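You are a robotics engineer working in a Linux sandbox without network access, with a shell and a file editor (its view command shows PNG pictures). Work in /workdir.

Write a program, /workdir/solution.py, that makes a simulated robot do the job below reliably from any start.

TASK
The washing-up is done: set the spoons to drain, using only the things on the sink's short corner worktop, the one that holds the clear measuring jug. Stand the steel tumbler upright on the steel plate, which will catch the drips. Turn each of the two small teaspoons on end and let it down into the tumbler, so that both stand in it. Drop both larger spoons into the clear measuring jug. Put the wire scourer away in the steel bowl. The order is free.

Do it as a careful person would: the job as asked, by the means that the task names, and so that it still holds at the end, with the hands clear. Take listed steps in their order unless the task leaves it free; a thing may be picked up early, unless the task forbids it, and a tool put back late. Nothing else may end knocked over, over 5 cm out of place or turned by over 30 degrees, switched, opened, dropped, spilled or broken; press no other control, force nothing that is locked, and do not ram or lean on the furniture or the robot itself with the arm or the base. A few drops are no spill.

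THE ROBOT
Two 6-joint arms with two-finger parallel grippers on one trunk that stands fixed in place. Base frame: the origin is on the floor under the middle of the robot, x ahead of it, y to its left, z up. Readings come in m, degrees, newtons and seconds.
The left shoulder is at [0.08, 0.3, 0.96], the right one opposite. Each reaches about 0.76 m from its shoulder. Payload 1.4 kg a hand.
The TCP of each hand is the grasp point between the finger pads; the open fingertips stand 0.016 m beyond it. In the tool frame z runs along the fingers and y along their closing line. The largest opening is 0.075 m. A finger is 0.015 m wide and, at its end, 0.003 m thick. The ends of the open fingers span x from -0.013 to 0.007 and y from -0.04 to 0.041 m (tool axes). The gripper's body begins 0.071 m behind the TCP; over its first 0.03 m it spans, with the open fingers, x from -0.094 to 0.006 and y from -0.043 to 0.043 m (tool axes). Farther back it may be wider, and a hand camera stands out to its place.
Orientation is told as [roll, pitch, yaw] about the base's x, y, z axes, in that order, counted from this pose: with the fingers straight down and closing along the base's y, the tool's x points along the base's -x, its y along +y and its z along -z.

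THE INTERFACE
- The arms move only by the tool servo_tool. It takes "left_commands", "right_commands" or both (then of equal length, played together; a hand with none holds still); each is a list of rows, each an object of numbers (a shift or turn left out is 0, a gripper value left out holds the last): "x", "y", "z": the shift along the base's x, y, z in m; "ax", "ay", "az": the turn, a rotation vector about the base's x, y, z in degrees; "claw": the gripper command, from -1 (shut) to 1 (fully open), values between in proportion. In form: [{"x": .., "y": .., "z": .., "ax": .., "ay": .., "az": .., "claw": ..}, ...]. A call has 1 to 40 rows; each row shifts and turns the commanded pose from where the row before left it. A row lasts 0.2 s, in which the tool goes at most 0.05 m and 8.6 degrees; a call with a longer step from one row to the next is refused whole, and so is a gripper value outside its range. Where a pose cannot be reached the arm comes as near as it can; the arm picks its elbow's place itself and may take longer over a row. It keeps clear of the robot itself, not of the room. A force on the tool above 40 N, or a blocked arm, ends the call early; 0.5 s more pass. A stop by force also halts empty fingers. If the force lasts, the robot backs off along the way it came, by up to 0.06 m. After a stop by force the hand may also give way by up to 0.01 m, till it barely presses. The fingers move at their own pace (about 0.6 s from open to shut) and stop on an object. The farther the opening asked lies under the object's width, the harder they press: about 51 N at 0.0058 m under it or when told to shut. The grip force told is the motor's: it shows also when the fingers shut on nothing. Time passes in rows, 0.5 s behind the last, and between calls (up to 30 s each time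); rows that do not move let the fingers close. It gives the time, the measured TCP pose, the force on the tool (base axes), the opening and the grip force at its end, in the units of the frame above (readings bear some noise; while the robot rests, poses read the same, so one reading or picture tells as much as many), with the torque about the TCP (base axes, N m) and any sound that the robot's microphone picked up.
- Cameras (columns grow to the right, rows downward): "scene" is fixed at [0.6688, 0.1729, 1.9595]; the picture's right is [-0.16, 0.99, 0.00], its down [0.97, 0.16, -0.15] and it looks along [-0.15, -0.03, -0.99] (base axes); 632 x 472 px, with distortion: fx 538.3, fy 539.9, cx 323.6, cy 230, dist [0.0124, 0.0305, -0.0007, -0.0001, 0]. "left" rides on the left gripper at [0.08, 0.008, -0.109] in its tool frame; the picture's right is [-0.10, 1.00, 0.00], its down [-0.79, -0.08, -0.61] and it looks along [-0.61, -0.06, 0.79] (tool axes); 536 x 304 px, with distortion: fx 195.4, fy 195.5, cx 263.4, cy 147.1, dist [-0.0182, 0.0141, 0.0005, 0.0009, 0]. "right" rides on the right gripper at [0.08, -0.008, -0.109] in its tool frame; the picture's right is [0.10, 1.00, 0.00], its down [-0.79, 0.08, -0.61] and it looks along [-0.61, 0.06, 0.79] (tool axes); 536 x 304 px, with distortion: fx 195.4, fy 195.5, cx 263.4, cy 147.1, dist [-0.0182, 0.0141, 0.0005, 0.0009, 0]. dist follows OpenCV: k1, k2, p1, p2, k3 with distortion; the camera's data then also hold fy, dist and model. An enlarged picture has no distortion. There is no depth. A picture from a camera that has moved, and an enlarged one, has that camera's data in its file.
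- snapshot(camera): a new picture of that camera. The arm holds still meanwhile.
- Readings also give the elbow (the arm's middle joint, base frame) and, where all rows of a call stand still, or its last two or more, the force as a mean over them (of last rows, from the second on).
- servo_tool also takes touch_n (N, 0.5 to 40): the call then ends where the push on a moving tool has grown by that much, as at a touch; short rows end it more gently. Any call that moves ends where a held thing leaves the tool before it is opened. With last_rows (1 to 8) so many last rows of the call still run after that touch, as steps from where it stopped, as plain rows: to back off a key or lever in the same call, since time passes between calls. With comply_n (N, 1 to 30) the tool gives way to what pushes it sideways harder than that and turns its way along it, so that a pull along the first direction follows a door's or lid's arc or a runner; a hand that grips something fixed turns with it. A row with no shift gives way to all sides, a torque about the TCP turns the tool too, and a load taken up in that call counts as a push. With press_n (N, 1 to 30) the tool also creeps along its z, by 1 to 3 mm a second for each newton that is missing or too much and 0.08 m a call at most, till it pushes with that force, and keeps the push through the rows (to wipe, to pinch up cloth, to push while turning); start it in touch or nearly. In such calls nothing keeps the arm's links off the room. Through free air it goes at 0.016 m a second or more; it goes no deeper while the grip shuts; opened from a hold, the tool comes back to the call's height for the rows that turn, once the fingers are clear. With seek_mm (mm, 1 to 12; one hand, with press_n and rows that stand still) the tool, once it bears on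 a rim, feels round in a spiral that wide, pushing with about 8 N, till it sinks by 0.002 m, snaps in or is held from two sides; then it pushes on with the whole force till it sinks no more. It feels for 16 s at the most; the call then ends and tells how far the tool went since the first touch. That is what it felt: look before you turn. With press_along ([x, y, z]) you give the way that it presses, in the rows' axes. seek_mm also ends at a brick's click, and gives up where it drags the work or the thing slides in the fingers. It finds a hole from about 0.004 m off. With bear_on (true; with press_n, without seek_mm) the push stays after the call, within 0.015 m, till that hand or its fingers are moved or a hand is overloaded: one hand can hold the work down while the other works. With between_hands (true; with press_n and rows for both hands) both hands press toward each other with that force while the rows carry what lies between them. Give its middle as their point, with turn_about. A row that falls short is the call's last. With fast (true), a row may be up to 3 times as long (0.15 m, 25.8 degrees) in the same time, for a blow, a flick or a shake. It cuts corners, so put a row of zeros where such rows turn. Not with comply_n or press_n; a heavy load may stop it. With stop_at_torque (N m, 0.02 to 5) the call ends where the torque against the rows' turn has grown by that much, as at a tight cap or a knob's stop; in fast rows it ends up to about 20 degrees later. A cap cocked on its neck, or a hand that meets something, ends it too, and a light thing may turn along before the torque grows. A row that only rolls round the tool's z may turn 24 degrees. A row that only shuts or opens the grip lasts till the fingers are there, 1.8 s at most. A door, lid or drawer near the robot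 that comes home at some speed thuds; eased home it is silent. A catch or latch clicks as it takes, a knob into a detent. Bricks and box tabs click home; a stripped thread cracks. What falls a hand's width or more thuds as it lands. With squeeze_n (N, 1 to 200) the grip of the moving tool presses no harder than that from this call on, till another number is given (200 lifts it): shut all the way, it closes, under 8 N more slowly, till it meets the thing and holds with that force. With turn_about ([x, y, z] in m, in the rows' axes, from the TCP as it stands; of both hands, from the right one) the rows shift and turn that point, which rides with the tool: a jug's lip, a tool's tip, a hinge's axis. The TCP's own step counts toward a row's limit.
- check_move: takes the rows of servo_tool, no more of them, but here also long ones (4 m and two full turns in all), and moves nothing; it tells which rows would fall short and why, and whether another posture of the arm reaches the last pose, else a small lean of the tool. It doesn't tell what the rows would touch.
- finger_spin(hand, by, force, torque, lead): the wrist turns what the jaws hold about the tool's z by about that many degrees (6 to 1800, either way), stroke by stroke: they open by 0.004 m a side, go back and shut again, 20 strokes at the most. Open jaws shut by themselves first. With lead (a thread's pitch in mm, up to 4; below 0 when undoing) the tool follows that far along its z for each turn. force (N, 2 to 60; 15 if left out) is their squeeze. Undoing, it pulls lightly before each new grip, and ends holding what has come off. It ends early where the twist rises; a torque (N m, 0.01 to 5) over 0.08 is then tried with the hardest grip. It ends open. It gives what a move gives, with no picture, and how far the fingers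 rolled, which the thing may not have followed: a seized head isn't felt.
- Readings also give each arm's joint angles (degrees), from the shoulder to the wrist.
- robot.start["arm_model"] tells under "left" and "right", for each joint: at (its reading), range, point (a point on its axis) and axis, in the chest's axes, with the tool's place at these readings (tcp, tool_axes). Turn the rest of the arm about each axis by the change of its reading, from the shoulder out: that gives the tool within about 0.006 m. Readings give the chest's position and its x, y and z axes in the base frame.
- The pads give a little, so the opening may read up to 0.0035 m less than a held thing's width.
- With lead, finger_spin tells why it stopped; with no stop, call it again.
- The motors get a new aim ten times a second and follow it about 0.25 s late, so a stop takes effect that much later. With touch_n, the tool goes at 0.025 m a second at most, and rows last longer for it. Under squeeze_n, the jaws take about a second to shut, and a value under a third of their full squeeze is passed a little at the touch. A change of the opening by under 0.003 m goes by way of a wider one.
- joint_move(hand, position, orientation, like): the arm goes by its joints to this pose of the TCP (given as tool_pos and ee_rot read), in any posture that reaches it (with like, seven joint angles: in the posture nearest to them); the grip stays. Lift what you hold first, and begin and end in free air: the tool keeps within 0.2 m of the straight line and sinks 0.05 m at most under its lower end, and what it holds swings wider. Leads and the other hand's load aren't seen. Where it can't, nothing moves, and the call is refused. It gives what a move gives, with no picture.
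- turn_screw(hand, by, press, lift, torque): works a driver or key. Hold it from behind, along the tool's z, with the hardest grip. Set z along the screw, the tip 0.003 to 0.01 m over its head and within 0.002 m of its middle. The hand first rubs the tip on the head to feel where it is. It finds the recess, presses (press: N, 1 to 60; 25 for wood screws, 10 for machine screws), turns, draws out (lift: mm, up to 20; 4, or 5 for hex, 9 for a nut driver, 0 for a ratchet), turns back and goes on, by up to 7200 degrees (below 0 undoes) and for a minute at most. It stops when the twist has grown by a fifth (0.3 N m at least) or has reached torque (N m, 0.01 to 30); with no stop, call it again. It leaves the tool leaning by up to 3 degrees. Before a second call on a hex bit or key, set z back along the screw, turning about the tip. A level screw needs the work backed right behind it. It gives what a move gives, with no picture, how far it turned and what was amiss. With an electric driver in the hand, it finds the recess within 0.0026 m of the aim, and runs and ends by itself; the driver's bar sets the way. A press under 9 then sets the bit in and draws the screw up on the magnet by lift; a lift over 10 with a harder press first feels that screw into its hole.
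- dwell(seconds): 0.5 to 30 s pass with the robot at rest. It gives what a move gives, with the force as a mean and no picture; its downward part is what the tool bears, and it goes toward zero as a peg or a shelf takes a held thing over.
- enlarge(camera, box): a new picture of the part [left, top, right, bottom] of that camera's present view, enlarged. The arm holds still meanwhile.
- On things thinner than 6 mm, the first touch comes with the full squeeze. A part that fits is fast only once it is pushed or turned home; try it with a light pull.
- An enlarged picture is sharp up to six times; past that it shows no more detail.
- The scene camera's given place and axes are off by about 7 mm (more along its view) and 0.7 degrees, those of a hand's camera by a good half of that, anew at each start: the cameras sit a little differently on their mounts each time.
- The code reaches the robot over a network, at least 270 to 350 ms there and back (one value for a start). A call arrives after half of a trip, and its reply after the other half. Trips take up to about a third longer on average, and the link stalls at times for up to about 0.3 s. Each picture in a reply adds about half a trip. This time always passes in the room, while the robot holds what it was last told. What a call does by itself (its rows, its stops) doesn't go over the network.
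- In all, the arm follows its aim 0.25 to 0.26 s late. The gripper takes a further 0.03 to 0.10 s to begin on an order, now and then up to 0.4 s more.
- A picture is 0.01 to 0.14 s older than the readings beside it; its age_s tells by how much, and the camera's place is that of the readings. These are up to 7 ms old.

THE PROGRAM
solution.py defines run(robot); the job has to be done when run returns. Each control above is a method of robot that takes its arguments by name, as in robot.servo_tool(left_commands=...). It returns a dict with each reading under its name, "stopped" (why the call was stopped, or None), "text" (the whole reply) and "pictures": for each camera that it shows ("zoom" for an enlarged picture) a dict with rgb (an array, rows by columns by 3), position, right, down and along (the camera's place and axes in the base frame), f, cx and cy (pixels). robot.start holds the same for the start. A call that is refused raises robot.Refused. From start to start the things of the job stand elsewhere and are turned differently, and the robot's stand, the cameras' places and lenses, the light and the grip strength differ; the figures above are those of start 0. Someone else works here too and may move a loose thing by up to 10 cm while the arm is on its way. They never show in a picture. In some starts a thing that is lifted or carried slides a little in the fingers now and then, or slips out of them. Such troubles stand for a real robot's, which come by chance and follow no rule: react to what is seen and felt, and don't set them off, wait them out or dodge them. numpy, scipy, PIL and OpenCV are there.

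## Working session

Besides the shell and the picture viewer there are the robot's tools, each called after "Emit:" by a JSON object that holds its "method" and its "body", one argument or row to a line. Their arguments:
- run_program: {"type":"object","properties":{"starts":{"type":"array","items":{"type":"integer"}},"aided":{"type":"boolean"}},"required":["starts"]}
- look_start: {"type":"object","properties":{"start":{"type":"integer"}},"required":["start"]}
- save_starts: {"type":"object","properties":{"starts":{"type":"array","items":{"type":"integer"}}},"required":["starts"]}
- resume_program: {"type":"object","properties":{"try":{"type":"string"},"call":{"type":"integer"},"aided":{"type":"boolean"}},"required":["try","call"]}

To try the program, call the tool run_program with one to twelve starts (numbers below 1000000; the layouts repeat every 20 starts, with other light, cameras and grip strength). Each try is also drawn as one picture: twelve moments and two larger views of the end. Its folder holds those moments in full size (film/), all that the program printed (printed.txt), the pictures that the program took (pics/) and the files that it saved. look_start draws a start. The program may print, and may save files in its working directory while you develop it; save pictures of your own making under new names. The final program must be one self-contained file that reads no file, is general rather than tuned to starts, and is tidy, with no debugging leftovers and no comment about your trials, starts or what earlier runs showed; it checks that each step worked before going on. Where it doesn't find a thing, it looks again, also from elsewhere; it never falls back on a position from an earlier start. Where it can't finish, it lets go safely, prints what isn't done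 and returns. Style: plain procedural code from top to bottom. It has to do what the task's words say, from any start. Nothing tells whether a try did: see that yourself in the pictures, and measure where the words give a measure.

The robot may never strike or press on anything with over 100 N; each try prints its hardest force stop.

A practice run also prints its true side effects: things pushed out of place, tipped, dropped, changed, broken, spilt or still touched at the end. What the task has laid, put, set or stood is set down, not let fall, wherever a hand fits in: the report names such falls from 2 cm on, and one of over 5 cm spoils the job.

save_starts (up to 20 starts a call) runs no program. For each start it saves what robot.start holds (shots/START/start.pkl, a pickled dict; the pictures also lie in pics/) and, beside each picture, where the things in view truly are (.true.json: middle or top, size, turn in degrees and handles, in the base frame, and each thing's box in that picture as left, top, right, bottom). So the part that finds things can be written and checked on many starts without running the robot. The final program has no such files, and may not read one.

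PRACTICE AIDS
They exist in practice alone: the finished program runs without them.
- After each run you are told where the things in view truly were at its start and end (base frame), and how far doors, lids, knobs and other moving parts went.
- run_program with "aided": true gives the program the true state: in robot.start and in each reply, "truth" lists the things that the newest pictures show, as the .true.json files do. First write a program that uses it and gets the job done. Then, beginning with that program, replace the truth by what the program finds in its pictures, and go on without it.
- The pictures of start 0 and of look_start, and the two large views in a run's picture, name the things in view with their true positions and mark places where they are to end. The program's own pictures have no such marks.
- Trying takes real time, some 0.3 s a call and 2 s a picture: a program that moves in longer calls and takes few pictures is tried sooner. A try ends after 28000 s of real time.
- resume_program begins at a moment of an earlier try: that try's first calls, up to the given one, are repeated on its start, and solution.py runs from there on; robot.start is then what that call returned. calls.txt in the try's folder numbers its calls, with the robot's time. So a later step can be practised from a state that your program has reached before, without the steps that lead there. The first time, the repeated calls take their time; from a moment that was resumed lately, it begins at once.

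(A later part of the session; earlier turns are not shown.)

```bash
cd /workdir; mkdir -p dev view; python3 -c "
import pickle, json, numpy as np, cv2
for s in range(20):
    d=pickle.load(open(f'shots/{s}/start.pkl','rb'))
    t=json.load(open(f'shots/{s}/pics/000_scene.true.json'))
    p=d['pictures']['scene']
    print('==',s, p['position'], p['along'], p['f'], p['rgb'].shape, 'L',d['left_tool_pos'],'R',d['right_tool_pos'], d['chest position'])
    for th in t['things']:
        if th['name']=='tumbler': continue
        print('   ',th['name'], th.get('centre'), th.get('size'), th.get('yaw'), th.get('tilt'), th.get('foot_top_z'), th.get('handles'))
ims=[]
for s in range(20):
    d=pickle.load(open(f'shots/{s}/start.pkl','rb'))
    im=cv2.resize(d['pictures']['scene']['rgb'][:,:,::-1],(632,472))
    cv2.putText(im,str(s),(10,30),0,1,(0,0,255),2)
    ims.append(im)
for k in range(4):
    sub=ims[k*6:k*6+6]
    while len(sub)<6: sub.append(np.zeros_like(ims[0]))
    cv2.imwrite(f'view/m{k}.png',np.vstack([np.hstack(sub[:3]),np.hstack(sub[3:])]))
"
```

```text
== 0 [0.6688 0.1729 1.9595] [-0.1526 -0.025  -0.988 ] 538.3 (472, 632, 3) L [0.398, 0.299, 0.8842] R [0.3978, -0.2987, 0.884] [-0.0, -0.0, 0.9599]
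    steel tumbler [0.545, 0.384, 0.866] [0.069, 0.069, 0.092] -83.0 0 [0.82, 0.912] None
    steel dinner plate [0.734, 0.397, 0.83] [0.208, 0.208, 0.02] -172.0 0 [0.82, 0.84] None
    teaspoon [0.445, 0.408, 0.827] [0.14, 0.029, 0.014] 94.0 0 [0.82, 0.834] [[0.447, 0.389, 0.827]]
    teaspoon [0.449, 0.261, 0.827] [0.14, 0.029, 0.014] -177.0 0 [0.82, 0.834] [[0.468, 0.262, 0.827]]
    spoon [0.45, 0.198, 0.829] [0.189, 0.039, 0.018] -8.0 0 [0.82, 0.838] [[0.424, 0.201, 0.828]]
    measuring jug [0.691, 0.126, 0.892] [0.173, 0.12, 0.145] 176.0 0 [0.82, 0.965] [[0.611, 0.131, 0.9]]
    spoon [0.407, 0.055, 0.829] [0.189, 0.039, 0.018] 173.0 0 [0.82, 0.838] [[0.433, 0.052, 0.828]]
    steel scourer [0.36, -0.06, 0.837] [0.074, 0.074, 0.035] -156.0 0 [0.82, 0.855] None
    used steel bowl [0.694, -0.066, 0.845] [0.132, 0.132, 0.051] 65.0 0 [0.82, 0.871] None
    sink unit cupboard door [0.374, 0.218, 0.47] None None None None [[0.325, -0.004, 0.666]]
== 1 [0.2369 0.3506 1.941 ] [ 0.1815 -0.1444 -0.9727] 509.2 (472, 632, 3) L [0.3969, 0.2979, 0.8852] R [0.3943, -0.2977, 0.884] [-0.0001, -0.0002, 0.96]
    steel tumbler [0.459, 0.498, 0.866] [0.069, 0.069, 0.092] 44.0 0 [0.82, 0.912] None
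    steel dinner plate [0.74, 0.415, 0.83] [0.208, 0.208, 0.02] 8.0 0 [0.82, 0.84] None
    teaspoon [0.339, 0.461, 0.827] [0.14, 0.029, 0.014] 130.0 0 [0.82, 0.834] [[0.352, 0.446, 0.827]]
    teaspoon [0.386, 0.357, 0.827] [0.14, 0.029, 0.014] -8.0 0 [0.82, 0.834] [[0.367, 0.359, 0.827]]
    spoon [0.411, 0.258, 0.829] [0.189, 0.039, 0.018] -2.0 0 [0.82, 0.838] [[0.385, 0.259, 0.828]]
    measuring jug [0.63, 0.173, 0.892] [0.173, 0.12, 0.145] -175.0 0 [0.82, 0.965] [[0.55, 0.166, 0.9]]
    spoon [0.387, 0.154, 0.829] [0.189, 0.039, 0.018] 171.0 0 [0.82, 0.838] [[0.413, 0.15, 0.828]]
    steel scourer [0.39, -0.011, 0.837] [0.074, 0.074, 0.035] -66.0 0 [0.82, 0.855] None
    used steel bowl [0.569, 0.0, 0.845] [0.132, 0.132, 0.051] 102.0 0 [0.82, 0.871] None
    sink unit cupboard door [0.324, 0.268, 0.47] None None None None [[0.275, 0.046, 0.666]]
    plug [0.819, -0.263, 0.836] [0.068, 0.068, 0.027] -90.0 0 [0.822, 0.849] [[0.819, -0.263, 0.845]]
    tap lever [0.825, -0.42, 0.892] None None None None [[0.825, -0.425, 0.958]]
== 2 [0.8711 0.0465 1.8699] [-0.3557  0.0812 -0.9311] 487.9 (472, 632, 3) L [0.3067, 0.3026, 0.8851] R [0.3978, -0.3014, 0.8846] [0.0001, 0.0, 0.96]
    steel tumbler [0.431, 0.386, 0.866] [0.069, 0.069, 0.092] 33.0 0 [0.82, 0.912] None
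    steel dinner plate [0.65, 0.346, 0.83] [0.208, 0.208, 0.02] 94.0 0 [0.82, 0.84] None
    teaspoon [0.416, 0.306, 0.827] [0.14, 0.029, 0.014] -2.0 0 [0.82, 0.834] [[0.397, 0.307, 0.827]]
    teaspoon [0.452, 0.243, 0.827] [0.14, 0.029, 0.014] 7.0 0 [0.82, 0.834] [[0.433, 0.24, 0.827]]
    spoon [0.478, 0.18, 0.829] [0.189, 0.039, 0.018] 0.0 0 [0.82, 0.838] [[0.451, 0.18, 0.828]]
    measuring jug [0.79, 0.102, 0.892] [0.173, 0.12, 0.145] 86.0 0 [0.82, 0.965] [[0.795, 0.182, 0.9]]
    spoon [0.458, 0.017, 0.829] [0.189, 0.039, 0.018] -99.0 0 [0.82, 0.838] [[0.462, 0.043, 0.828]]
    steel scourer [0.369, -0.032, 0.837] [0.074, 0.074, 0.035] 94.0 0 [0.82, 0.855] None
    used steel bowl [0.586, -0.008, 0.845] [0.132, 0.132, 0.051] -178.0 0 [0.82, 0.871] None
    sink unit cupboard door [0.374, 0.218, 0.47] None None None None [[0.325, -0.004, 0.666]]
== 3 [0.8703 0.0674 1.9756] [-0.3298  0.1199 -0.9364] 521.0 (472, 632, 3) L [0.3968, 0.2987, 0.8853] R [0.3982, -0.3021, 0.8844] [0.0001, 0.0001, 0.9601]
    steel tumbler [0.415, 0.553, 0.866] [0.069, 0.069, 0.092] -120.0 0 [0.82, 0.912] None
    steel dinner plate [0.783, 0.495, 0.83] [0.208, 0.208, 0.02] -146.0 0 [0.82, 0.84] None
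    teaspoon [0.468, 0.394, 0.827] [0.14, 0.029, 0.014] 166.0 0 [0.82, 0.834] [[0.487, 0.389, 0.827]]
    teaspoon [0.45, 0.33, 0.827] [0.14, 0.029, 0.014] 0.0 0 [0.82, 0.834] [[0.431, 0.33, 0.827]]
    spoon [0.435, 0.273, 0.829] [0.189, 0.039, 0.018] 179.0 0 [0.82, 0.838] [[0.461, 0.273, 0.828]]
    measuring jug [0.773, 0.188, 0.892] [0.173, 0.12, 0.145] 67.0 0 [0.82, 0.965] [[0.805, 0.262, 0.9]]
    spoon [0.392, 0.176, 0.829] [0.189, 0.039, 0.018] 158.0 0 [0.82, 0.838] [[0.416, 0.166, 0.828]]
    steel scourer [0.415, 0.027, 0.837] [0.074, 0.074, 0.035] 45.0 0 [0.82, 0.855] None
    used steel bowl [0.589, 0.036, 0.845] [0.132, 0.132, 0.051] -171.0 0 [0.82, 0.871] None
    sink unit cupboard door [0.374, 0.318, 0.47] None None None None [[0.325, 0.096, 0.666]]
    tap spout [0.797, -0.31, 1.092] None None None None [[0.685, -0.31, 1.055]]
== 4 [0.8781 0.0504 1.9034] [-0.3416  0.0688 -0.9373] 480.3 (472, 632, 3) L [0.3968, 0.3002, 0.8857] R [0.3974, -0.2976, 0.8845] [-0.0002, 0.0002, 0.9598]
    steel tumbler [0.447, 0.447, 0.866] [0.069, 0.069, 0.092] -175.0 0 [0.82, 0.912] None
    steel dinner plate [0.78, 0.361, 0.83] [0.208, 0.208, 0.02] -145.0 0 [0.82, 0.84] None
    teaspoon [0.546, 0.384, 0.827] [0.14, 0.029, 0.014] -96.0 0 [0.82, 0.834] [[0.548, 0.403, 0.827]]
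    teaspoon [0.412, 0.306, 0.827] [0.14, 0.029, 0.014] -158.0 0 [0.82, 0.834] [[0.43, 0.313, 0.827]]
    spoon [0.49, 0.213, 0.829] [0.189, 0.039, 0.018] 171.0 0 [0.82, 0.838] [[0.516, 0.209, 0.828]]
    measuring jug [0.753, 0.135, 0.892] [0.173, 0.12, 0.145] 6.0 0 [0.82, 0.965] [[0.833, 0.144, 0.9]]
    spoon [0.471, 0.085, 0.829] [0.189, 0.039, 0.018] 161.0 0 [0.82, 0.838] [[0.496, 0.077, 0.828]]
    steel scourer [0.362, -0.064, 0.837] [0.074, 0.074, 0.035] -40.0 0 [0.82, 0.855] None
    used steel bowl [0.696, -0.063, 0.845] [0.132, 0.132, 0.051] 172.0 0 [0.82, 0.871] None
    sink unit cupboard door [0.374, 0.218, 0.47] None None None None [[0.325, -0.004, 0.666]]
== 5 [0.4108 0.1764 1.9698] [ 0.088  -0.0132 -0.996 ] 513.3 (472, 632, 3) L [0.397, 0.2975, 0.885] R [0.3978, -0.2972, 0.8843] [-0.0, 0.0001, 0.9599]
    steel tumbler [0.419, 0.483, 0.866] [0.069, 0.069, 0.092] -106.0 0 [0.82, 0.912] None
    steel dinner plate [0.608, 0.414, 0.83] [0.208, 0.208, 0.02] 13.0 0 [0.82, 0.84] None
    teaspoon [0.326, 0.418, 0.827] [0.14, 0.029, 0.014] 72.0 0 [0.82, 0.834] [[0.32, 0.4, 0.827]]
    teaspoon [0.373, 0.288, 0.827] [0.14, 0.029, 0.014] -5.0 0 [0.82, 0.834] [[0.354, 0.29, 0.827]]
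    spoon [0.47, 0.175, 0.829] [0.189, 0.039, 0.018] -164.0 0 [0.82, 0.838] [[0.495, 0.182, 0.828]]
    measuring jug [0.748, 0.197, 0.892] [0.173, 0.12, 0.145] 12.0 0 [0.82, 0.965] [[0.827, 0.214, 0.9]]
    spoon [0.368, 0.087, 0.829] [0.189, 0.039, 0.018] 3.0 0 [0.82, 0.838] [[0.342, 0.086, 0.828]]
    steel scourer [0.497, -0.048, 0.837] [0.074, 0.074, 0.035] 75.0 0 [0.82, 0.855] None
    used steel bowl [0.663, -0.017, 0.845] [0.132, 0.132, 0.051] 35.0 0 [0.82, 0.871] None
    tap spout [0.747, -0.36, 1.092] None None None None [[0.635, -0.36, 1.055]]
    tap lever [0.825, -0.42, 0.892] None None None None [[0.825, -0.425, 0.958]]
== 6 [0.6171 0.0794 1.9746] [-0.0705  0.0523 -0.9961] 535.6 (472, 632, 3) L [0.3973, 0.2972, 0.8849] R [0.3972, -0.3006, 0.8842] [0.0001, -0.0001, 0.9599]
    steel tumbler [0.508, 0.461, 0.866] [0.069, 0.069, 0.092] 15.0 0 [0.82, 0.912] None
    steel dinner plate [0.783, 0.393, 0.83] [0.208, 0.208, 0.02] 91.0 0 [0.82, 0.84] None
    teaspoon [0.404, 0.411, 0.827] [0.14, 0.029, 0.014] 86.0 0 [0.82, 0.834] [[0.403, 0.392, 0.827]]
    teaspoon [0.491, 0.304, 0.827] [0.14, 0.029, 0.014] 61.0 0 [0.82, 0.834] [[0.482, 0.287, 0.827]]
    spoon [0.478, 0.18, 0.829] [0.189, 0.039, 0.018] 0.0 0 [0.82, 0.838] [[0.451, 0.18, 0.828]]
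    measuring jug [0.705, 0.14, 0.892] [0.173, 0.12, 0.145] 0.0 0 [0.82, 0.965] [[0.785, 0.14, 0.9]]
    spoon [0.432, 0.066, 0.829] [0.189, 0.039, 0.018] 5.0 0 [0.82, 0.838] [[0.406, 0.064, 0.828]]
    steel scourer [0.365, -0.119, 0.837] [0.074, 0.074, 0.035] -23.0 0 [0.82, 0.855] None
    used steel bowl [0.712, -0.063, 0.845] [0.132, 0.132, 0.051] 20.0 0 [0.82, 0.871] None
    sink unit cupboard door [0.374, 0.218, 0.47] None None None None [[0.325, -0.004, 0.666]]
== 7 [0.3821 0.2927 1.9637] [ 0.1274 -0.0569 -0.9902] 413.1 (472, 632, 3) L [0.3983, 0.2998, 0.8857] R [0.3971, -0.3027, 0.8845] [0.0, 0.0002, 0.9599]
    steel tumbler [0.346, 0.47, 0.866] [0.069, 0.069, 0.092] 42.0 0 [0.82, 0.912] None
    steel dinner plate [0.626, 0.425, 0.83] [0.208, 0.208, 0.02] -2.0 0 [0.82, 0.84] None
    teaspoon [0.346, 0.373, 0.827] [0.14, 0.029, 0.014] -4.0 0 [0.82, 0.834] [[0.327, 0.374, 0.827]]
    teaspoon [0.4, 0.28, 0.827] [0.14, 0.029, 0.014] 0.0 0 [0.82, 0.834] [[0.381, 0.28, 0.827]]
    spoon [0.428, 0.23, 0.829] [0.189, 0.039, 0.018] 0.0 0 [0.82, 0.838] [[0.401, 0.23, 0.828]]
    measuring jug [0.797, 0.186, 0.892] [0.173, 0.12, 0.145] 16.0 0 [0.82, 0.965] [[0.874, 0.208, 0.9]]
    spoon [0.352, 0.119, 0.829] [0.189, 0.039, 0.018] 36.0 0 [0.82, 0.838] [[0.331, 0.103, 0.828]]
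    steel scourer [0.397, -0.01, 0.837] [0.074, 0.074, 0.035] 5.0 0 [0.82, 0.855] None
    used steel bowl [0.629, 0.0, 0.845] [0.132, 0.132, 0.051] -104.0 0 [0.82, 0.871] None
    tap spout [0.747, -0.36, 1.092] None None None None [[0.635, -0.36, 1.055]]
    tap lever [0.825, -0.42, 0.892] None None None None [[0.825, -0.425, 0.958]]
== 8 [0.7698 0.2765 1.9448] [-0.2065 -0.0625 -0.9764] 492.3 (472, 632, 3) L [0.3965, 0.2996, 0.8849] R [0.3968, -0.2994, 0.8843] [0.0, -0.0002, 0.96]
    steel tumbler [0.363, 0.417, 0.866] [0.069, 0.069, 0.092] 83.0 0 [0.82, 0.912] None
    steel dinner plate [0.803, 0.389, 0.83] [0.208, 0.208, 0.02] -40.0 0 [0.82, 0.84] None
    teaspoon [0.503, 0.349, 0.827] [0.14, 0.029, 0.014] 47.0 0 [0.82, 0.834] [[0.49, 0.335, 0.827]]
    teaspoon [0.45, 0.23, 0.827] [0.14, 0.029, 0.014] 0.0 0 [0.82, 0.834] [[0.431, 0.23, 0.827]]
    spoon [0.478, 0.18, 0.829] [0.189, 0.039, 0.018] 0.0 0 [0.82, 0.838] [[0.451, 0.18, 0.828]]
    measuring jug [0.705, 0.14, 0.892] [0.173, 0.12, 0.145] 0.0 0 [0.82, 0.965] [[0.785, 0.14, 0.9]]
    spoon [0.395, 0.071, 0.829] [0.189, 0.039, 0.018] 169.0 0 [0.82, 0.838] [[0.421, 0.066, 0.828]]
    steel scourer [0.389, -0.092, 0.837] [0.074, 0.074, 0.035] -170.0 0 [0.82, 0.855] None
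    used steel bowl [0.709, -0.004, 0.845] [0.132, 0.132, 0.051] -175.0 0 [0.82, 0.871] None
    sink unit cupboard door [0.374, 0.218, 0.47] None None None None [[0.325, -0.004, 0.666]]
== 9 [0.9338 0.0896 1.9559] [-0.3344  0.064  -0.9403] 600.0 (472, 632, 3) L [0.3977, 0.3015, 0.8846] R [0.397, -0.3012, 0.8843] [0.0, -0.0, 0.9599]
    steel tumbler [0.543, 0.43, 0.866] [0.069, 0.069, 0.092] -169.0 0 [0.82, 0.912] None
    steel dinner plate [0.773, 0.435, 0.83] [0.208, 0.208, 0.02] 134.0 0 [0.82, 0.84] None
    teaspoon [0.5, 0.36, 0.827] [0.14, 0.029, 0.014] 0.0 0 [0.82, 0.834] [[0.481, 0.36, 0.827]]
    teaspoon [0.527, 0.295, 0.827] [0.14, 0.029, 0.014] -165.0 0 [0.82, 0.834] [[0.546, 0.3, 0.827]]
    spoon [0.528, 0.23, 0.829] [0.189, 0.039, 0.018] 0.0 0 [0.82, 0.838] [[0.501, 0.23, 0.828]]
    measuring jug [0.749, 0.207, 0.892] [0.173, 0.12, 0.145] 177.0 0 [0.82, 0.965] [[0.669, 0.21, 0.9]]
    spoon [0.484, 0.148, 0.829] [0.189, 0.039, 0.018] -12.0 0 [0.82, 0.838] [[0.458, 0.153, 0.828]]
    steel scourer [0.431, -0.034, 0.837] [0.074, 0.074, 0.035] 152.0 0 [0.82, 0.855] None
    used steel bowl [0.705, 0.007, 0.845] [0.132, 0.132, 0.051] 83.0 0 [0.82, 0.871] None
    sink unit cupboard door [0.424, 0.268, 0.47] None None None None [[0.375, 0.046, 0.666]]
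== 10 [ 0.8572 -0.0059  1.8973] [-0.3339  0.0975 -0.9375] 563.2 (472, 632, 3) L [0.3978, 0.2998, 0.886] R [0.3984, -0.2993, 0.8848] [-0.0, -0.0, 0.9599]
    steel tumbler [0.383, 0.415, 0.866] [0.069, 0.069, 0.092] 131.0 0 [0.82, 0.912] None
    steel dinner plate [0.723, 0.389, 0.83] [0.208, 0.208, 0.02] 66.0 0 [0.82, 0.84] None
    teaspoon [0.498, 0.314, 0.827] [0.14, 0.029, 0.014] 179.0 0 [0.82, 0.834] [[0.517, 0.314, 0.827]]
    teaspoon [0.45, 0.23, 0.827] [0.14, 0.029, 0.014] 0.0 0 [0.82, 0.834] [[0.431, 0.23, 0.827]]
    spoon [0.453, 0.152, 0.829] [0.189, 0.039, 0.018] -7.0 0 [0.82, 0.838] [[0.427, 0.155, 0.828]]
    measuring jug [0.773, 0.137, 0.892] [0.173, 0.12, 0.145] -94.0 0 [0.82, 0.965] [[0.767, 0.057, 0.9]]
    spoon [0.423, 0.039, 0.829] [0.189, 0.039, 0.018] -178.0 0 [0.82, 0.838] [[0.449, 0.04, 0.828]]
    steel scourer [0.367, -0.081, 0.837] [0.074, 0.074, 0.035] 149.0 0 [0.82, 0.855] None
    used steel bowl [0.654, -0.085, 0.845] [0.132, 0.132, 0.051] -173.0 0 [0.82, 0.871] None
    sink unit cupboard door [0.374, 0.218, 0.47] None None None None [[0.325, -0.004, 0.666]]
== 11 [0.6008 0.0088 1.9762] [-0.0506  0.1726 -0.9837] 566.9 (472, 632, 3) L [0.3972, 0.3006, 0.8849] R [0.3974, -0.2974, 0.8842] [-0.0001, -0.0001, 0.9599]
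    steel tumbler [0.506, 0.458, 0.866] [0.069, 0.069, 0.092] -57.0 0 [0.82, 0.912] None
    steel dinner plate [0.735, 0.412, 0.83] [0.208, 0.208, 0.02] 20.0 0 [0.82, 0.84] None
    teaspoon [0.45, 0.36, 0.827] [0.14, 0.029, 0.014] 0.0 0 [0.82, 0.834] [[0.431, 0.36, 0.827]]
    teaspoon [0.469, 0.297, 0.827] [0.14, 0.029, 0.014] 11.0 0 [0.82, 0.834] [[0.45, 0.293, 0.827]]
    spoon [0.458, 0.196, 0.829] [0.189, 0.039, 0.018] 159.0 0 [0.82, 0.838] [[0.483, 0.187, 0.828]]
    measuring jug [0.699, 0.19, 0.892] [0.173, 0.12, 0.145] 5.0 0 [0.82, 0.965] [[0.779, 0.197, 0.9]]
    spoon [0.4, 0.076, 0.829] [0.189, 0.039, 0.018] -179.0 0 [0.82, 0.838] [[0.426, 0.077, 0.828]]
    steel scourer [0.477, -0.043, 0.837] [0.074, 0.074, 0.035] -47.0 0 [0.82, 0.855] None
    used steel bowl [0.696, 0.0, 0.845] [0.132, 0.132, 0.051] -41.0 0 [0.82, 0.871] None
    sink unit cupboard door [0.374, 0.268, 0.47] None None None None [[0.325, 0.046, 0.666]]
== 12 [ 0.8519 -0.2228  2.2371] [-0.2352  0.2963 -0.9257] 643.9 (472, 632, 3) L [0.3984, 0.2985, 0.8852] R [0.3966, -0.3002, 0.8843] [-0.0, 0.0002, 0.9601]
    steel tumbler [0.493, 0.417, 0.866] [0.069, 0.069, 0.092] -177.0 0 [0.82, 0.912] None
    steel dinner plate [0.682, 0.424, 0.83] [0.208, 0.208, 0.02] -82.0 0 [0.82, 0.84] None
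    teaspoon [0.425, 0.34, 0.827] [0.14, 0.029, 0.014] -172.0 0 [0.82, 0.834] [[0.444, 0.343, 0.827]]
    teaspoon [0.4, 0.28, 0.827] [0.14, 0.029, 0.014] 0.0 0 [0.82, 0.834] [[0.381, 0.28, 0.827]]
    spoon [0.428, 0.23, 0.829] [0.189, 0.039, 0.018] 0.0 0 [0.82, 0.838] [[0.401, 0.23, 0.828]]
    measuring jug [0.773, 0.178, 0.892] [0.173, 0.12, 0.145] -160.0 0 [0.82, 0.965] [[0.698, 0.151, 0.9]]
    spoon [0.375, 0.092, 0.829] [0.189, 0.039, 0.018] 138.0 0 [0.82, 0.838] [[0.395, 0.075, 0.828]]
    steel scourer [0.432, -0.035, 0.837] [0.074, 0.074, 0.035] -90.0 0 [0.82, 0.855] None
    used steel bowl [0.586, 0.122, 0.845] [0.132, 0.132, 0.051] -92.0 0 [0.82, 0.871] None
    plug [0.819, -0.207, 0.836] [0.068, 0.068, 0.027] -90.0 0 [0.822, 0.849] [[0.819, -0.207, 0.845]]
== 13 [0.5484 0.2165 2.0373] [-0.0775  0.0598 -0.9952] 495.1 (472, 632, 3) L [0.1575, 0.5386, 0.8849] R [0.3979, -0.3031, 0.8845] [0.0001, -0.0001, 0.96]
    steel tumbler [0.478, 0.547, 0.866] [0.069, 0.069, 0.092] -46.0 0 [0.82, 0.912] None
    steel dinner plate [0.657, 0.544, 0.83] [0.208, 0.208, 0.02] 88.0 0 [0.82, 0.84] None
    teaspoon [0.325, 0.565, 0.827] [0.14, 0.029, 0.014] -163.0 0 [0.82, 0.834] [[0.343, 0.571, 0.827]]
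    teaspoon [0.376, 0.376, 0.827] [0.14, 0.029, 0.014] -13.0 0 [0.82, 0.834] [[0.357, 0.38, 0.827]]
    spoon [0.501, 0.296, 0.829] [0.189, 0.039, 0.018] 170.0 0 [0.82, 0.838] [[0.527, 0.291, 0.828]]
    measuring jug [0.781, 0.28, 0.892] [0.173, 0.12, 0.145] -34.0 0 [0.82, 0.965] [[0.848, 0.235, 0.9]]
    spoon [0.361, 0.164, 0.829] [0.189, 0.039, 0.018] 165.0 0 [0.82, 0.838] [[0.386, 0.157, 0.828]]
    steel scourer [0.418, 0.04, 0.837] [0.074, 0.074, 0.035] -94.0 0 [0.82, 0.855] None
    used steel bowl [0.566, 0.15, 0.845] [0.132, 0.132, 0.051] -63.0 0 [0.82, 0.871] None
    tap spout [0.747, -0.26, 1.092] None None None None [[0.635, -0.26, 1.055]]
== 14 [ 0.1914 -0.0465  1.9293] [ 0.2596  0.2095 -0.9427] 528.5 (472, 632, 3) L [0.3961, 0.3009, 0.8863] R [0.397, -0.3015, 0.8841] [-0.0001, 0.0001, 0.96]
    steel tumbler [0.396, 0.511, 0.866] [0.069, 0.069, 0.092] 48.0 0 [0.82, 0.912] None
    steel dinner plate [0.786, 0.432, 0.83] [0.208, 0.208, 0.02] 69.0 0 [0.82, 0.84] None
    teaspoon [0.357, 0.382, 0.827] [0.14, 0.029, 0.014] -157.0 0 [0.82, 0.834] [[0.375, 0.39, 0.827]]
    teaspoon [0.376, 0.301, 0.827] [0.14, 0.029, 0.014] 5.0 0 [0.82, 0.834] [[0.357, 0.299, 0.827]]
    spoon [0.428, 0.23, 0.829] [0.189, 0.039, 0.018] 0.0 0 [0.82, 0.838] [[0.401, 0.23, 0.828]]
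    measuring jug [0.693, 0.161, 0.892] [0.173, 0.12, 0.145] 2.0 0 [0.82, 0.965] [[0.773, 0.164, 0.9]]
    spoon [0.406, 0.157, 0.829] [0.189, 0.039, 0.018] -178.0 0 [0.82, 0.838] [[0.432, 0.158, 0.828]]
    steel scourer [0.446, 0.047, 0.837] [0.074, 0.074, 0.035] -166.0 0 [0.82, 0.855] None
    used steel bowl [0.621, -0.008, 0.845] [0.132, 0.132, 0.051] -17.0 0 [0.82, 0.871] None
    tap spout [0.747, -0.36, 1.092] None None None None [[0.635, -0.36, 1.055]]
    sink unit cupboard door [0.324, 0.268, 0.47] None None None None [[0.275, 0.046, 0.666]]
    plug [0.819, -0.273, 0.836] [0.068, 0.068, 0.027] -90.0 0 [0.822, 0.849] [[0.819, -0.273, 0.845]]
== 15 [0.6686 0.1574 2.0019] [-0.1884  0.0538 -0.9806] 576.0 (472, 632, 3) L [0.3082, 0.3002, 0.8853] R [0.3971, -0.3011, 0.8844] [-0.0, 0.0002, 0.9599]
    steel tumbler [0.405, 0.538, 0.866] [0.069, 0.069, 0.092] 126.0 0 [0.82, 0.912] None
    steel dinner plate [0.734, 0.476, 0.83] [0.208, 0.208, 0.02] 100.0 0 [0.82, 0.84] None
    teaspoon [0.259, 0.475, 0.827] [0.14, 0.029, 0.014] -61.0 0 [0.82, 0.834] [[0.25, 0.492, 0.827]]
    teaspoon [0.35, 0.33, 0.827] [0.14, 0.029, 0.014] 0.0 0 [0.82, 0.834] [[0.331, 0.33, 0.827]]
    spoon [0.378, 0.28, 0.829] [0.189, 0.039, 0.018] 0.0 0 [0.82, 0.838] [[0.351, 0.28, 0.828]]
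    measuring jug [0.58, 0.251, 0.892] [0.173, 0.12, 0.145] -171.0 0 [0.82, 0.965] [[0.5, 0.237, 0.9]]
    spoon [0.32, 0.162, 0.829] [0.189, 0.039, 0.018] 12.0 0 [0.82, 0.838] [[0.294, 0.156, 0.828]]
    steel scourer [0.335, 0.032, 0.837] [0.074, 0.074, 0.035] 27.0 0 [0.82, 0.855] None
    used steel bowl [0.549, 0.074, 0.845] [0.132, 0.132, 0.051] -115.0 0 [0.82, 0.871] None
    tap spout [0.697, -0.31, 1.092] None None None None [[0.585, -0.31, 1.055]]
    tap lever [0.775, -0.37, 0.892] None None None None [[0.775, -0.375, 0.958]]
    plug [0.769, -0.165, 0.836] [0.068, 0.068, 0.027] -90.0 0 [0.822, 0.849] [[0.769, -0.165, 0.845]]
== 16 [0.2386 0.2845 1.9028] [ 0.2598 -0.1803 -0.9487] 482.7 (472, 632, 3) L [0.3988, 0.2996, 0.8852] R [0.397, -0.2988, 0.8843] [0.0001, -0.0001, 0.9599]
    steel tumbler [0.472, 0.446, 0.866] [0.069, 0.069, 0.092] 0.0 0 [0.82, 0.912] None
    steel dinner plate [0.669, 0.375, 0.83] [0.208, 0.208, 0.02] -95.0 0 [0.82, 0.84] None
    teaspoon [0.39, 0.352, 0.827] [0.14, 0.029, 0.014] -85.0 0 [0.82, 0.834] [[0.388, 0.371, 0.827]]
    teaspoon [0.45, 0.23, 0.827] [0.14, 0.029, 0.014] 0.0 0 [0.82, 0.834] [[0.431, 0.23, 0.827]]
    spoon [0.466, 0.159, 0.829] [0.189, 0.039, 0.018] -13.0 0 [0.82, 0.838] [[0.44, 0.165, 0.828]]
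    measuring jug [0.706, 0.107, 0.892] [0.173, 0.12, 0.145] -147.0 0 [0.82, 0.965] [[0.638, 0.064, 0.9]]
    spoon [0.434, 0.063, 0.829] [0.189, 0.039, 0.018] -3.0 0 [0.82, 0.838] [[0.408, 0.064, 0.828]]
    steel scourer [0.517, -0.036, 0.837] [0.074, 0.074, 0.035] 72.0 0 [0.82, 0.855] None
    used steel bowl [0.692, -0.081, 0.845] [0.132, 0.132, 0.051] 171.0 0 [0.82, 0.871] None
    sink unit cupboard door [0.374, 0.218, 0.47] None None None None [[0.325, -0.004, 0.666]]
== 17 [0.8694 0.2855 1.9001] [-0.2965 -0.109  -0.9488] 503.5 (472, 632, 3) L [0.3964, 0.3006, 0.8855] R [0.3965, -0.3004, 0.8844] [0.0, -0.0001, 0.96]
    steel tumbler [0.505, 0.391, 0.866] [0.069, 0.069, 0.092] -177.0 0 [0.82, 0.912] None
    steel dinner plate [0.784, 0.38, 0.83] [0.208, 0.208, 0.02] 151.0 0 [0.82, 0.84] None
    teaspoon [0.4, 0.416, 0.827] [0.14, 0.029, 0.014] -118.0 0 [0.82, 0.834] [[0.409, 0.433, 0.827]]
    teaspoon [0.472, 0.248, 0.827] [0.14, 0.029, 0.014] -177.0 0 [0.82, 0.834] [[0.491, 0.249, 0.827]]
    spoon [0.478, 0.18, 0.829] [0.189, 0.039, 0.018] 0.0 0 [0.82, 0.838] [[0.451, 0.18, 0.828]]
    measuring jug [0.768, 0.123, 0.892] [0.173, 0.12, 0.145] -178.0 0 [0.82, 0.965] [[0.688, 0.12, 0.9]]
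    spoon [0.416, 0.096, 0.829] [0.189, 0.039, 0.018] -169.0 0 [0.82, 0.838] [[0.442, 0.101, 0.828]]
    steel scourer [0.491, -0.053, 0.837] [0.074, 0.074, 0.035] 117.0 0 [0.82, 0.855] None
    used steel bowl [0.634, -0.062, 0.845] [0.132, 0.132, 0.051] -6.0 0 [0.82, 0.871] None
    sink unit cupboard door [0.374, 0.218, 0.47] None None None None [[0.325, -0.004, 0.666]]
== 18 [0.9389 0.3511 2.2414] [-0.2911 -0.1443 -0.9458] 643.9 (472, 632, 3) L [0.4008, 0.2995, 0.8894] R [0.3992, -0.2977, 0.8844] [-0.0002, 0.0001, 0.9602]
    steel tumbler [0.491, 0.43, 0.866] [0.069, 0.069, 0.092] -171.0 0 [0.82, 0.912] None
    steel dinner plate [0.721, 0.387, 0.83] [0.208, 0.208, 0.02] -145.0 0 [0.82, 0.84] None
    teaspoon [0.462, 0.314, 0.827] [0.14, 0.029, 0.014] -159.0 0 [0.82, 0.834] [[0.48, 0.321, 0.827]]
    teaspoon [0.45, 0.23, 0.827] [0.14, 0.029, 0.014] 0.0 0 [0.82, 0.834] [[0.431, 0.23, 0.827]]
    spoon [0.478, 0.18, 0.829] [0.189, 0.039, 0.018] 0.0 0 [0.82, 0.838] [[0.451, 0.18, 0.828]]
    measuring jug [0.805, 0.123, 0.892] [0.173, 0.12, 0.145] -111.0 0 [0.82, 0.965] [[0.776, 0.048, 0.9]]
    spoon [0.42, 0.004, 0.829] [0.189, 0.039, 0.018] 1.0 0 [0.82, 0.838] [[0.394, 0.004, 0.828]]
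    steel scourer [0.445, -0.088, 0.837] [0.074, 0.074, 0.035] 56.0 0 [0.82, 0.855] None
    used steel bowl [0.617, -0.05, 0.845] [0.132, 0.132, 0.051] -116.0 0 [0.82, 0.871] None
    sink unit cupboard door [0.374, 0.218, 0.47] None None None None [[0.325, -0.004, 0.666]]
== 19 [0.8735 0.0567 2.2856] [-0.243   0.0962 -0.9653] 643.9 (472, 632, 3) L [0.3973, 0.3009, 0.8853] R [0.3948, -0.3017, 0.8848] [0.0001, -0.0002, 0.9601]
    steel tumbler [0.502, 0.507, 0.866] [0.069, 0.069, 0.092] 87.0 0 [0.82, 0.912] None
    steel dinner plate [0.737, 0.373, 0.83] [0.208, 0.208, 0.02] 87.0 0 [0.82, 0.84] None
    teaspoon [0.485, 0.405, 0.827] [0.14, 0.029, 0.014] 166.0 0 [0.82, 0.834] [[0.504, 0.401, 0.827]]
    teaspoon [0.435, 0.286, 0.827] [0.14, 0.029, 0.014] 6.0 0 [0.82, 0.834] [[0.416, 0.284, 0.827]]
    spoon [0.478, 0.23, 0.829] [0.189, 0.039, 0.018] 0.0 0 [0.82, 0.838] [[0.451, 0.23, 0.828]]
    measuring jug [0.705, 0.19, 0.892] [0.173, 0.12, 0.145] 0.0 0 [0.82, 0.965] [[0.785, 0.19, 0.9]]
    spoon [0.487, 0.151, 0.829] [0.189, 0.039, 0.018] 175.0 0 [0.82, 0.838] [[0.513, 0.149, 0.828]]
    steel scourer [0.51, 0.049, 0.837] [0.074, 0.074, 0.035] -99.0 0 [0.82, 0.855] None
    used steel bowl [0.718, 0.025, 0.845] [0.132, 0.132, 0.051] 61.0 0 [0.82, 0.871] None
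    sink unit cupboard door [0.374, 0.268, 0.47] None None None None [[0.325, 0.046, 0.666]]
```

View /workdir/view/m0.png

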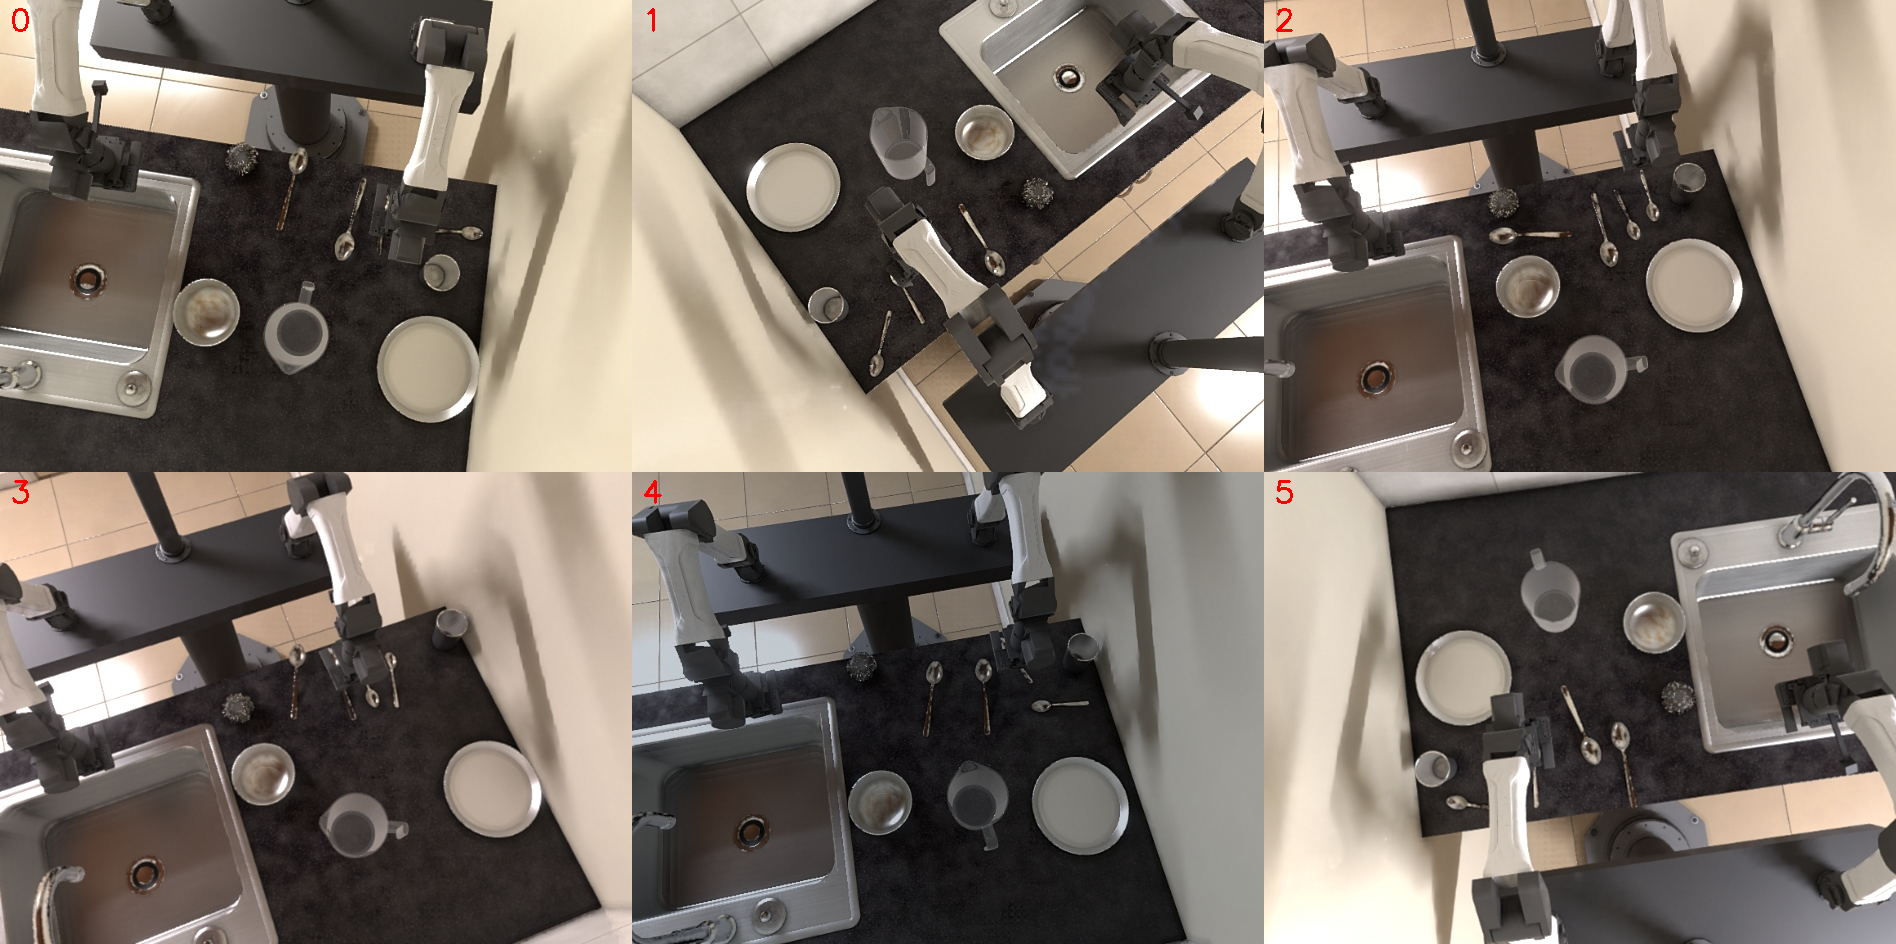

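View /workdir/view/m2.png

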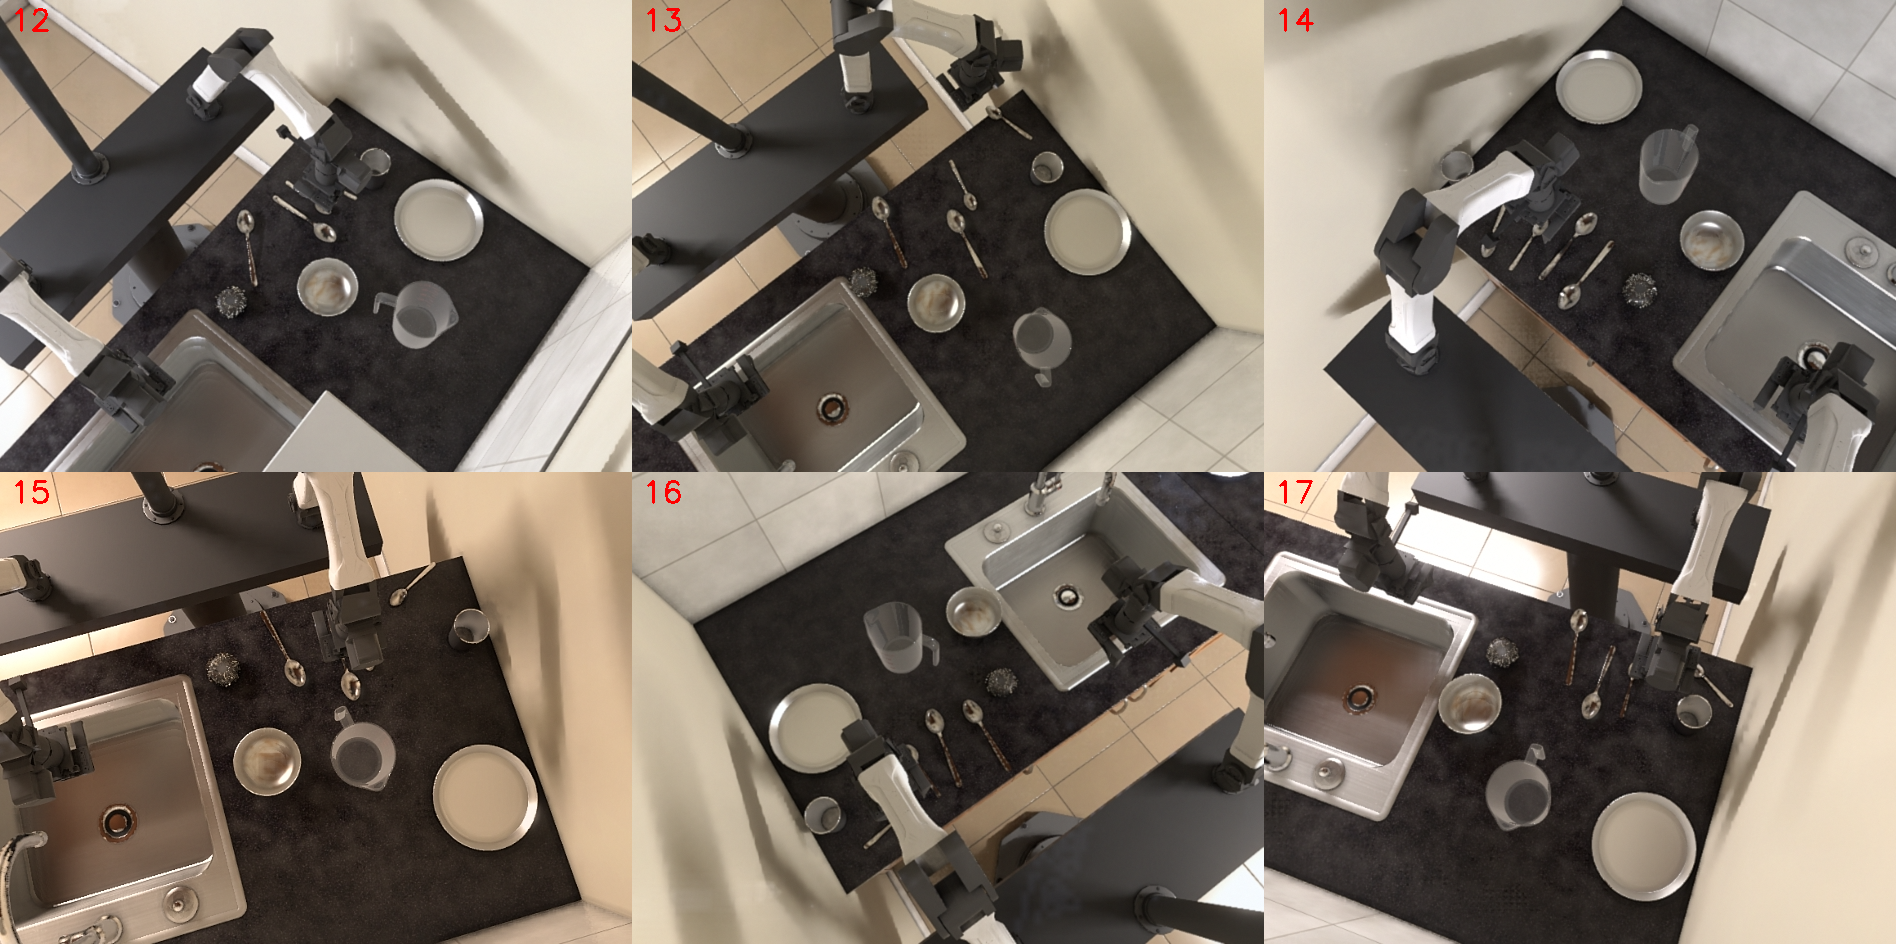

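Emit:
{"method": "look_start", "body": {
  "start": 13
}}

```text
clock: 0.0
left_tool_pos: [0.1575, 0.5386, 0.8849]
left_ee_rot: [-0.2, 0.9, 0.1]
left_ft_force: [1.4, 0.0, 0.0]
left_ft_torque: [0.05, 0.03, 0.02]
left_gripper_width: 0.0749
left_gripper_force: 0.1
left_joint angles: [-58.9, 6.0, 0.0, 120.6, 54.0, 90.7, -58.9]
left_elbow: [0.0867, 0.3439, 1.22]
right_tool_pos: [0.3979, -0.3031, 0.8845]
right_ee_rot: [-0.3, -0.2, -0.1]
right_ft_force: [-0.6, 0.7, 0.0]
right_ft_torque: [0.0, -0.01, 0.0]
right_gripper_width: 0.0749
right_gripper_force: 0.1
right_joint angles: [-0.3, 26.8, 0.0, 93.3, 59.7, 90.3, -0.2]
right_elbow: [0.2005, -0.3007, 1.1977]
chest position: [0.0001, -0.0001, 0.96]
chest axes: [[1.0, 0.0, 0.0], [0.0, 1.0, 0.0], [0.0, 0.0, 1.0]]
pictures: runs/002_start13/pics/000_scene.png, runs/002_start13/pics/000_right.png, runs/002_start13/pics/000_left.png
```

```bash
cd /workdir; cat > dev/kin.py <<'EOF'
import numpy as np, cv2
from scipy.spatial.transform import Rotation as Rot
R_DOWN=np.diag([-1.,1.,-1.])
def rotv(v):
    return cv2.Rodrigues(np.asarray(v,float).reshape(3,1))[0]
def logr(R):
    return Rot.from_matrix(R).as_rotvec()
def unit(v):
    v=np.asarray(v,float); return v/np.linalg.norm(v)
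def rpy_to_R(rpy):
    return Rot.from_euler('xyz',rpy,degrees=True).as_matrix()@R_DOWN
J=[0,1,3,4,5,6]
def make_arm(start,side):
    m=start['arm_model'][side]; c=np.array(start['chest position']); A=np.array(start['chest axes']).T
    U,_,V=np.linalg.svd(np.array(m['tool_axes']).T)
    return dict(at=np.radians(np.array(m['at'])[J]),rng=np.radians(np.array(m['range'])[J]),
      pt=np.array(m['point'])[J]@A.T+c,ax=np.array([unit(a) for a in np.array(m['axis'])[J]])@A.T,tcp=A@np.array(m['tcp'])+c,R=A@U@V)
def fk(arm,q,full=False):
    R=np.eye(3);t=np.zeros(3);P=[];A=[]
    for i in range(6):
        P.append(R@arm['pt'][i]+t);A.append(R@arm['ax'][i])
        Ri=rotv(arm['ax'][i]*(q[i]-arm['at'][i]))
        t=t+R@(arm['pt'][i]-Ri@arm['pt'][i]);R=R@Ri
    p=R@arm['tcp']+t;Rt=R@arm['R']
    return (p,Rt,np.array(P),np.array(A)) if full else (p,Rt)
def ik(arm,p,R,q0,n=60):
    q=np.array(q0,float)
    for _ in range(n):
        pp,RR,P,A=fk(arm,q,True)
        e=np.r_[p-pp,0.2*logr(R@RR.T)]
        if np.linalg.norm(e)<1e-4: return q,True
        Jm=np.vstack([np.cross(A,pp-P).T,0.2*A.T])
        dq=np.linalg.solve(Jm.T@Jm+1e-5*np.eye(6),Jm.T@e)
        dq*=min(1,0.3/np.abs(dq).max())
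        q=np.clip(q+dq,arm['rng'][:,0],arm['rng'][:,1])
    return q,False
def tool_R(az,pitch,roll=0):
    """pitch: degrees below horizontal, az: heading"""
    return Rot.from_euler('z',az,degrees=True).as_matrix()@Rot.from_euler('y',pitch-90,degrees=True).as_matrix()@R_DOWN@Rot.from_euler('z',roll,degrees=True).as_matrix()
def project(cam,P):
    P=np.atleast_2d(P)-cam['position']
    x=P@cam['right'];y=P@cam['down'];z=P@cam['along']
    x=x/z;y=y/z
    if 'dist' in cam and cam['dist'] is not None:
        k1,k2,p1,p2,k3=cam['dist'];r2=x*x+y*y;s=1+k1*r2+k2*r2**2+k3*r2**3
        x,y=x*s+2*p1*x*y+p2*(r2+2*x*x),y*s+p1*(r2+2*y*y)+2*p2*x*y
    return np.c_[cam['f']*x+cam['cx'],cam.get('fy',cam['f'])*y+cam['cy']]
EOF
python3 - <<'EOF'
import sys; sys.path.insert(0,'dev')
from kin import *
import pickle
np.set_printoptions(precision=4,suppress=True)
d=pickle.load(open('shots/0/start.pkl','rb'))
for side in ['left','right']:
  arm=make_arm(d,side)
  for s in [0,2,13,15,18]:
    e=pickle.load(open(f'shots/{s}/start.pkl','rb'))
    q=np.radians(np.array(e[side+'_joint angles'])[J])
    p,R=fk(arm,q)
    print(s,p,e[side+'_tool_pos'],np.degrees(logr(R@rpy_to_R(e[side+'_ee_rot']).T)))
  q=np.radians([0,0,0,0,90,0])
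  p,R,P,A=fk(arm,q,True); print(p,R,P,A,sep='\n')
arm=make_arm(d,'left')
for th in [0,10,20,25,30,40,50,60,90]:
    rs=[]
    for r in np.arange(0.15,0.85,0.005):
        q,ok=ik(arm,np.array([0.06+r,0.3,0.9]),tool_R(0,th),arm['at'])
        if ok: rs.append(r)
    print(th,min(rs),max(rs))
EOF
```

```text
0 [0.398  0.2989 0.8843] [0.398, 0.299, 0.8842] [-0.0012 -0.097   0.0059]
2 [0.3069 0.3025 0.885 ] [0.3067, 0.3026, 0.8851] [-0.0002  0.003   0.0059]
13 [0.1576 0.5386 0.885 ] [0.1575, 0.5386, 0.8849] [ 0.047   0.0081 -0.0997]
15 [0.3083 0.3005 0.8852] [0.3082, 0.3002, 0.8853] [0.0024 0.0036 0.106 ]
18 [0.4006 0.2992 0.8889] [0.4008, 0.2995, 0.8894] [0.0021 0.1042 0.006 ]
[0.0639 0.2999 1.7092]
[[ 1.  0.  0.]
 [-0.  1. -0.]
 [-0.  0.  1.]]
[[ 0.06    0.3     0.919 ]
 [ 0.08    0.2999  0.9599]
 [ 0.08    0.3     1.2239]
 [ 0.02    0.3     1.4689]
 [-0.0195  0.3     1.5428]
 [ 0.02    0.3     1.5782]]
[[ 0.  0. -1.]
 [-0.  1.  0.]
 [-0.  1.  0.]
 [-0.  1. -0.]
 [-1. -0. -0.]
 [-0.  0. -1.]]
0 [ 0.398  -0.2988  0.8841] [0.3978, -0.2987, 0.884] [ 0.0013 -0.0016 -0.0036]
2 [ 0.3975 -0.3013  0.8842] [0.3978, -0.3014, 0.8846] [ 0.0016  0.1013 -0.0036]
13 [ 0.3979 -0.3028  0.8841] [0.3979, -0.3031, 0.8845] [ 0.0016  0.001  -0.0036]
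15 [ 0.3971 -0.3013  0.8842] [0.3971, -0.3011, 0.8844] [ 0.0023  0.0013 -0.0036]
18 [ 0.3989 -0.298   0.8843] [0.3992, -0.2977, 0.8844] [-0.0015  0.0972 -0.0036]
[ 0.064  -0.3     1.7093]
[[ 1.     -0.0001 -0.    ]
 [ 0.0001  1.      0.    ]
 [ 0.     -0.      1.    ]]
[[ 0.06   -0.3     0.919 ]
 [ 0.08   -0.2999  0.9599]
 [ 0.08   -0.3     1.2239]
 [ 0.02   -0.3     1.4689]
 [-0.0194 -0.3     1.5429]
 [ 0.0201 -0.3     1.5782]]
[[ 0.  0.  1.]
 [-0.  1.  0.]
 [-0.  1.  0.]
 [-0.  1.  0.]
 [ 1.  0.  0.]
 [-0.  0.  1.]]
0 0.4650000000000003 0.7750000000000006
10 0.3350000000000002 0.7600000000000006
20 0.29000000000000015 0.7400000000000005
25 0.24500000000000008 0.7250000000000005
30 0.18000000000000002 0.7100000000000005
40 0.15 0.6750000000000005
50 0.15 0.6300000000000004
60 0.15 0.5850000000000004
90 0.15 0.4500000000000003
```

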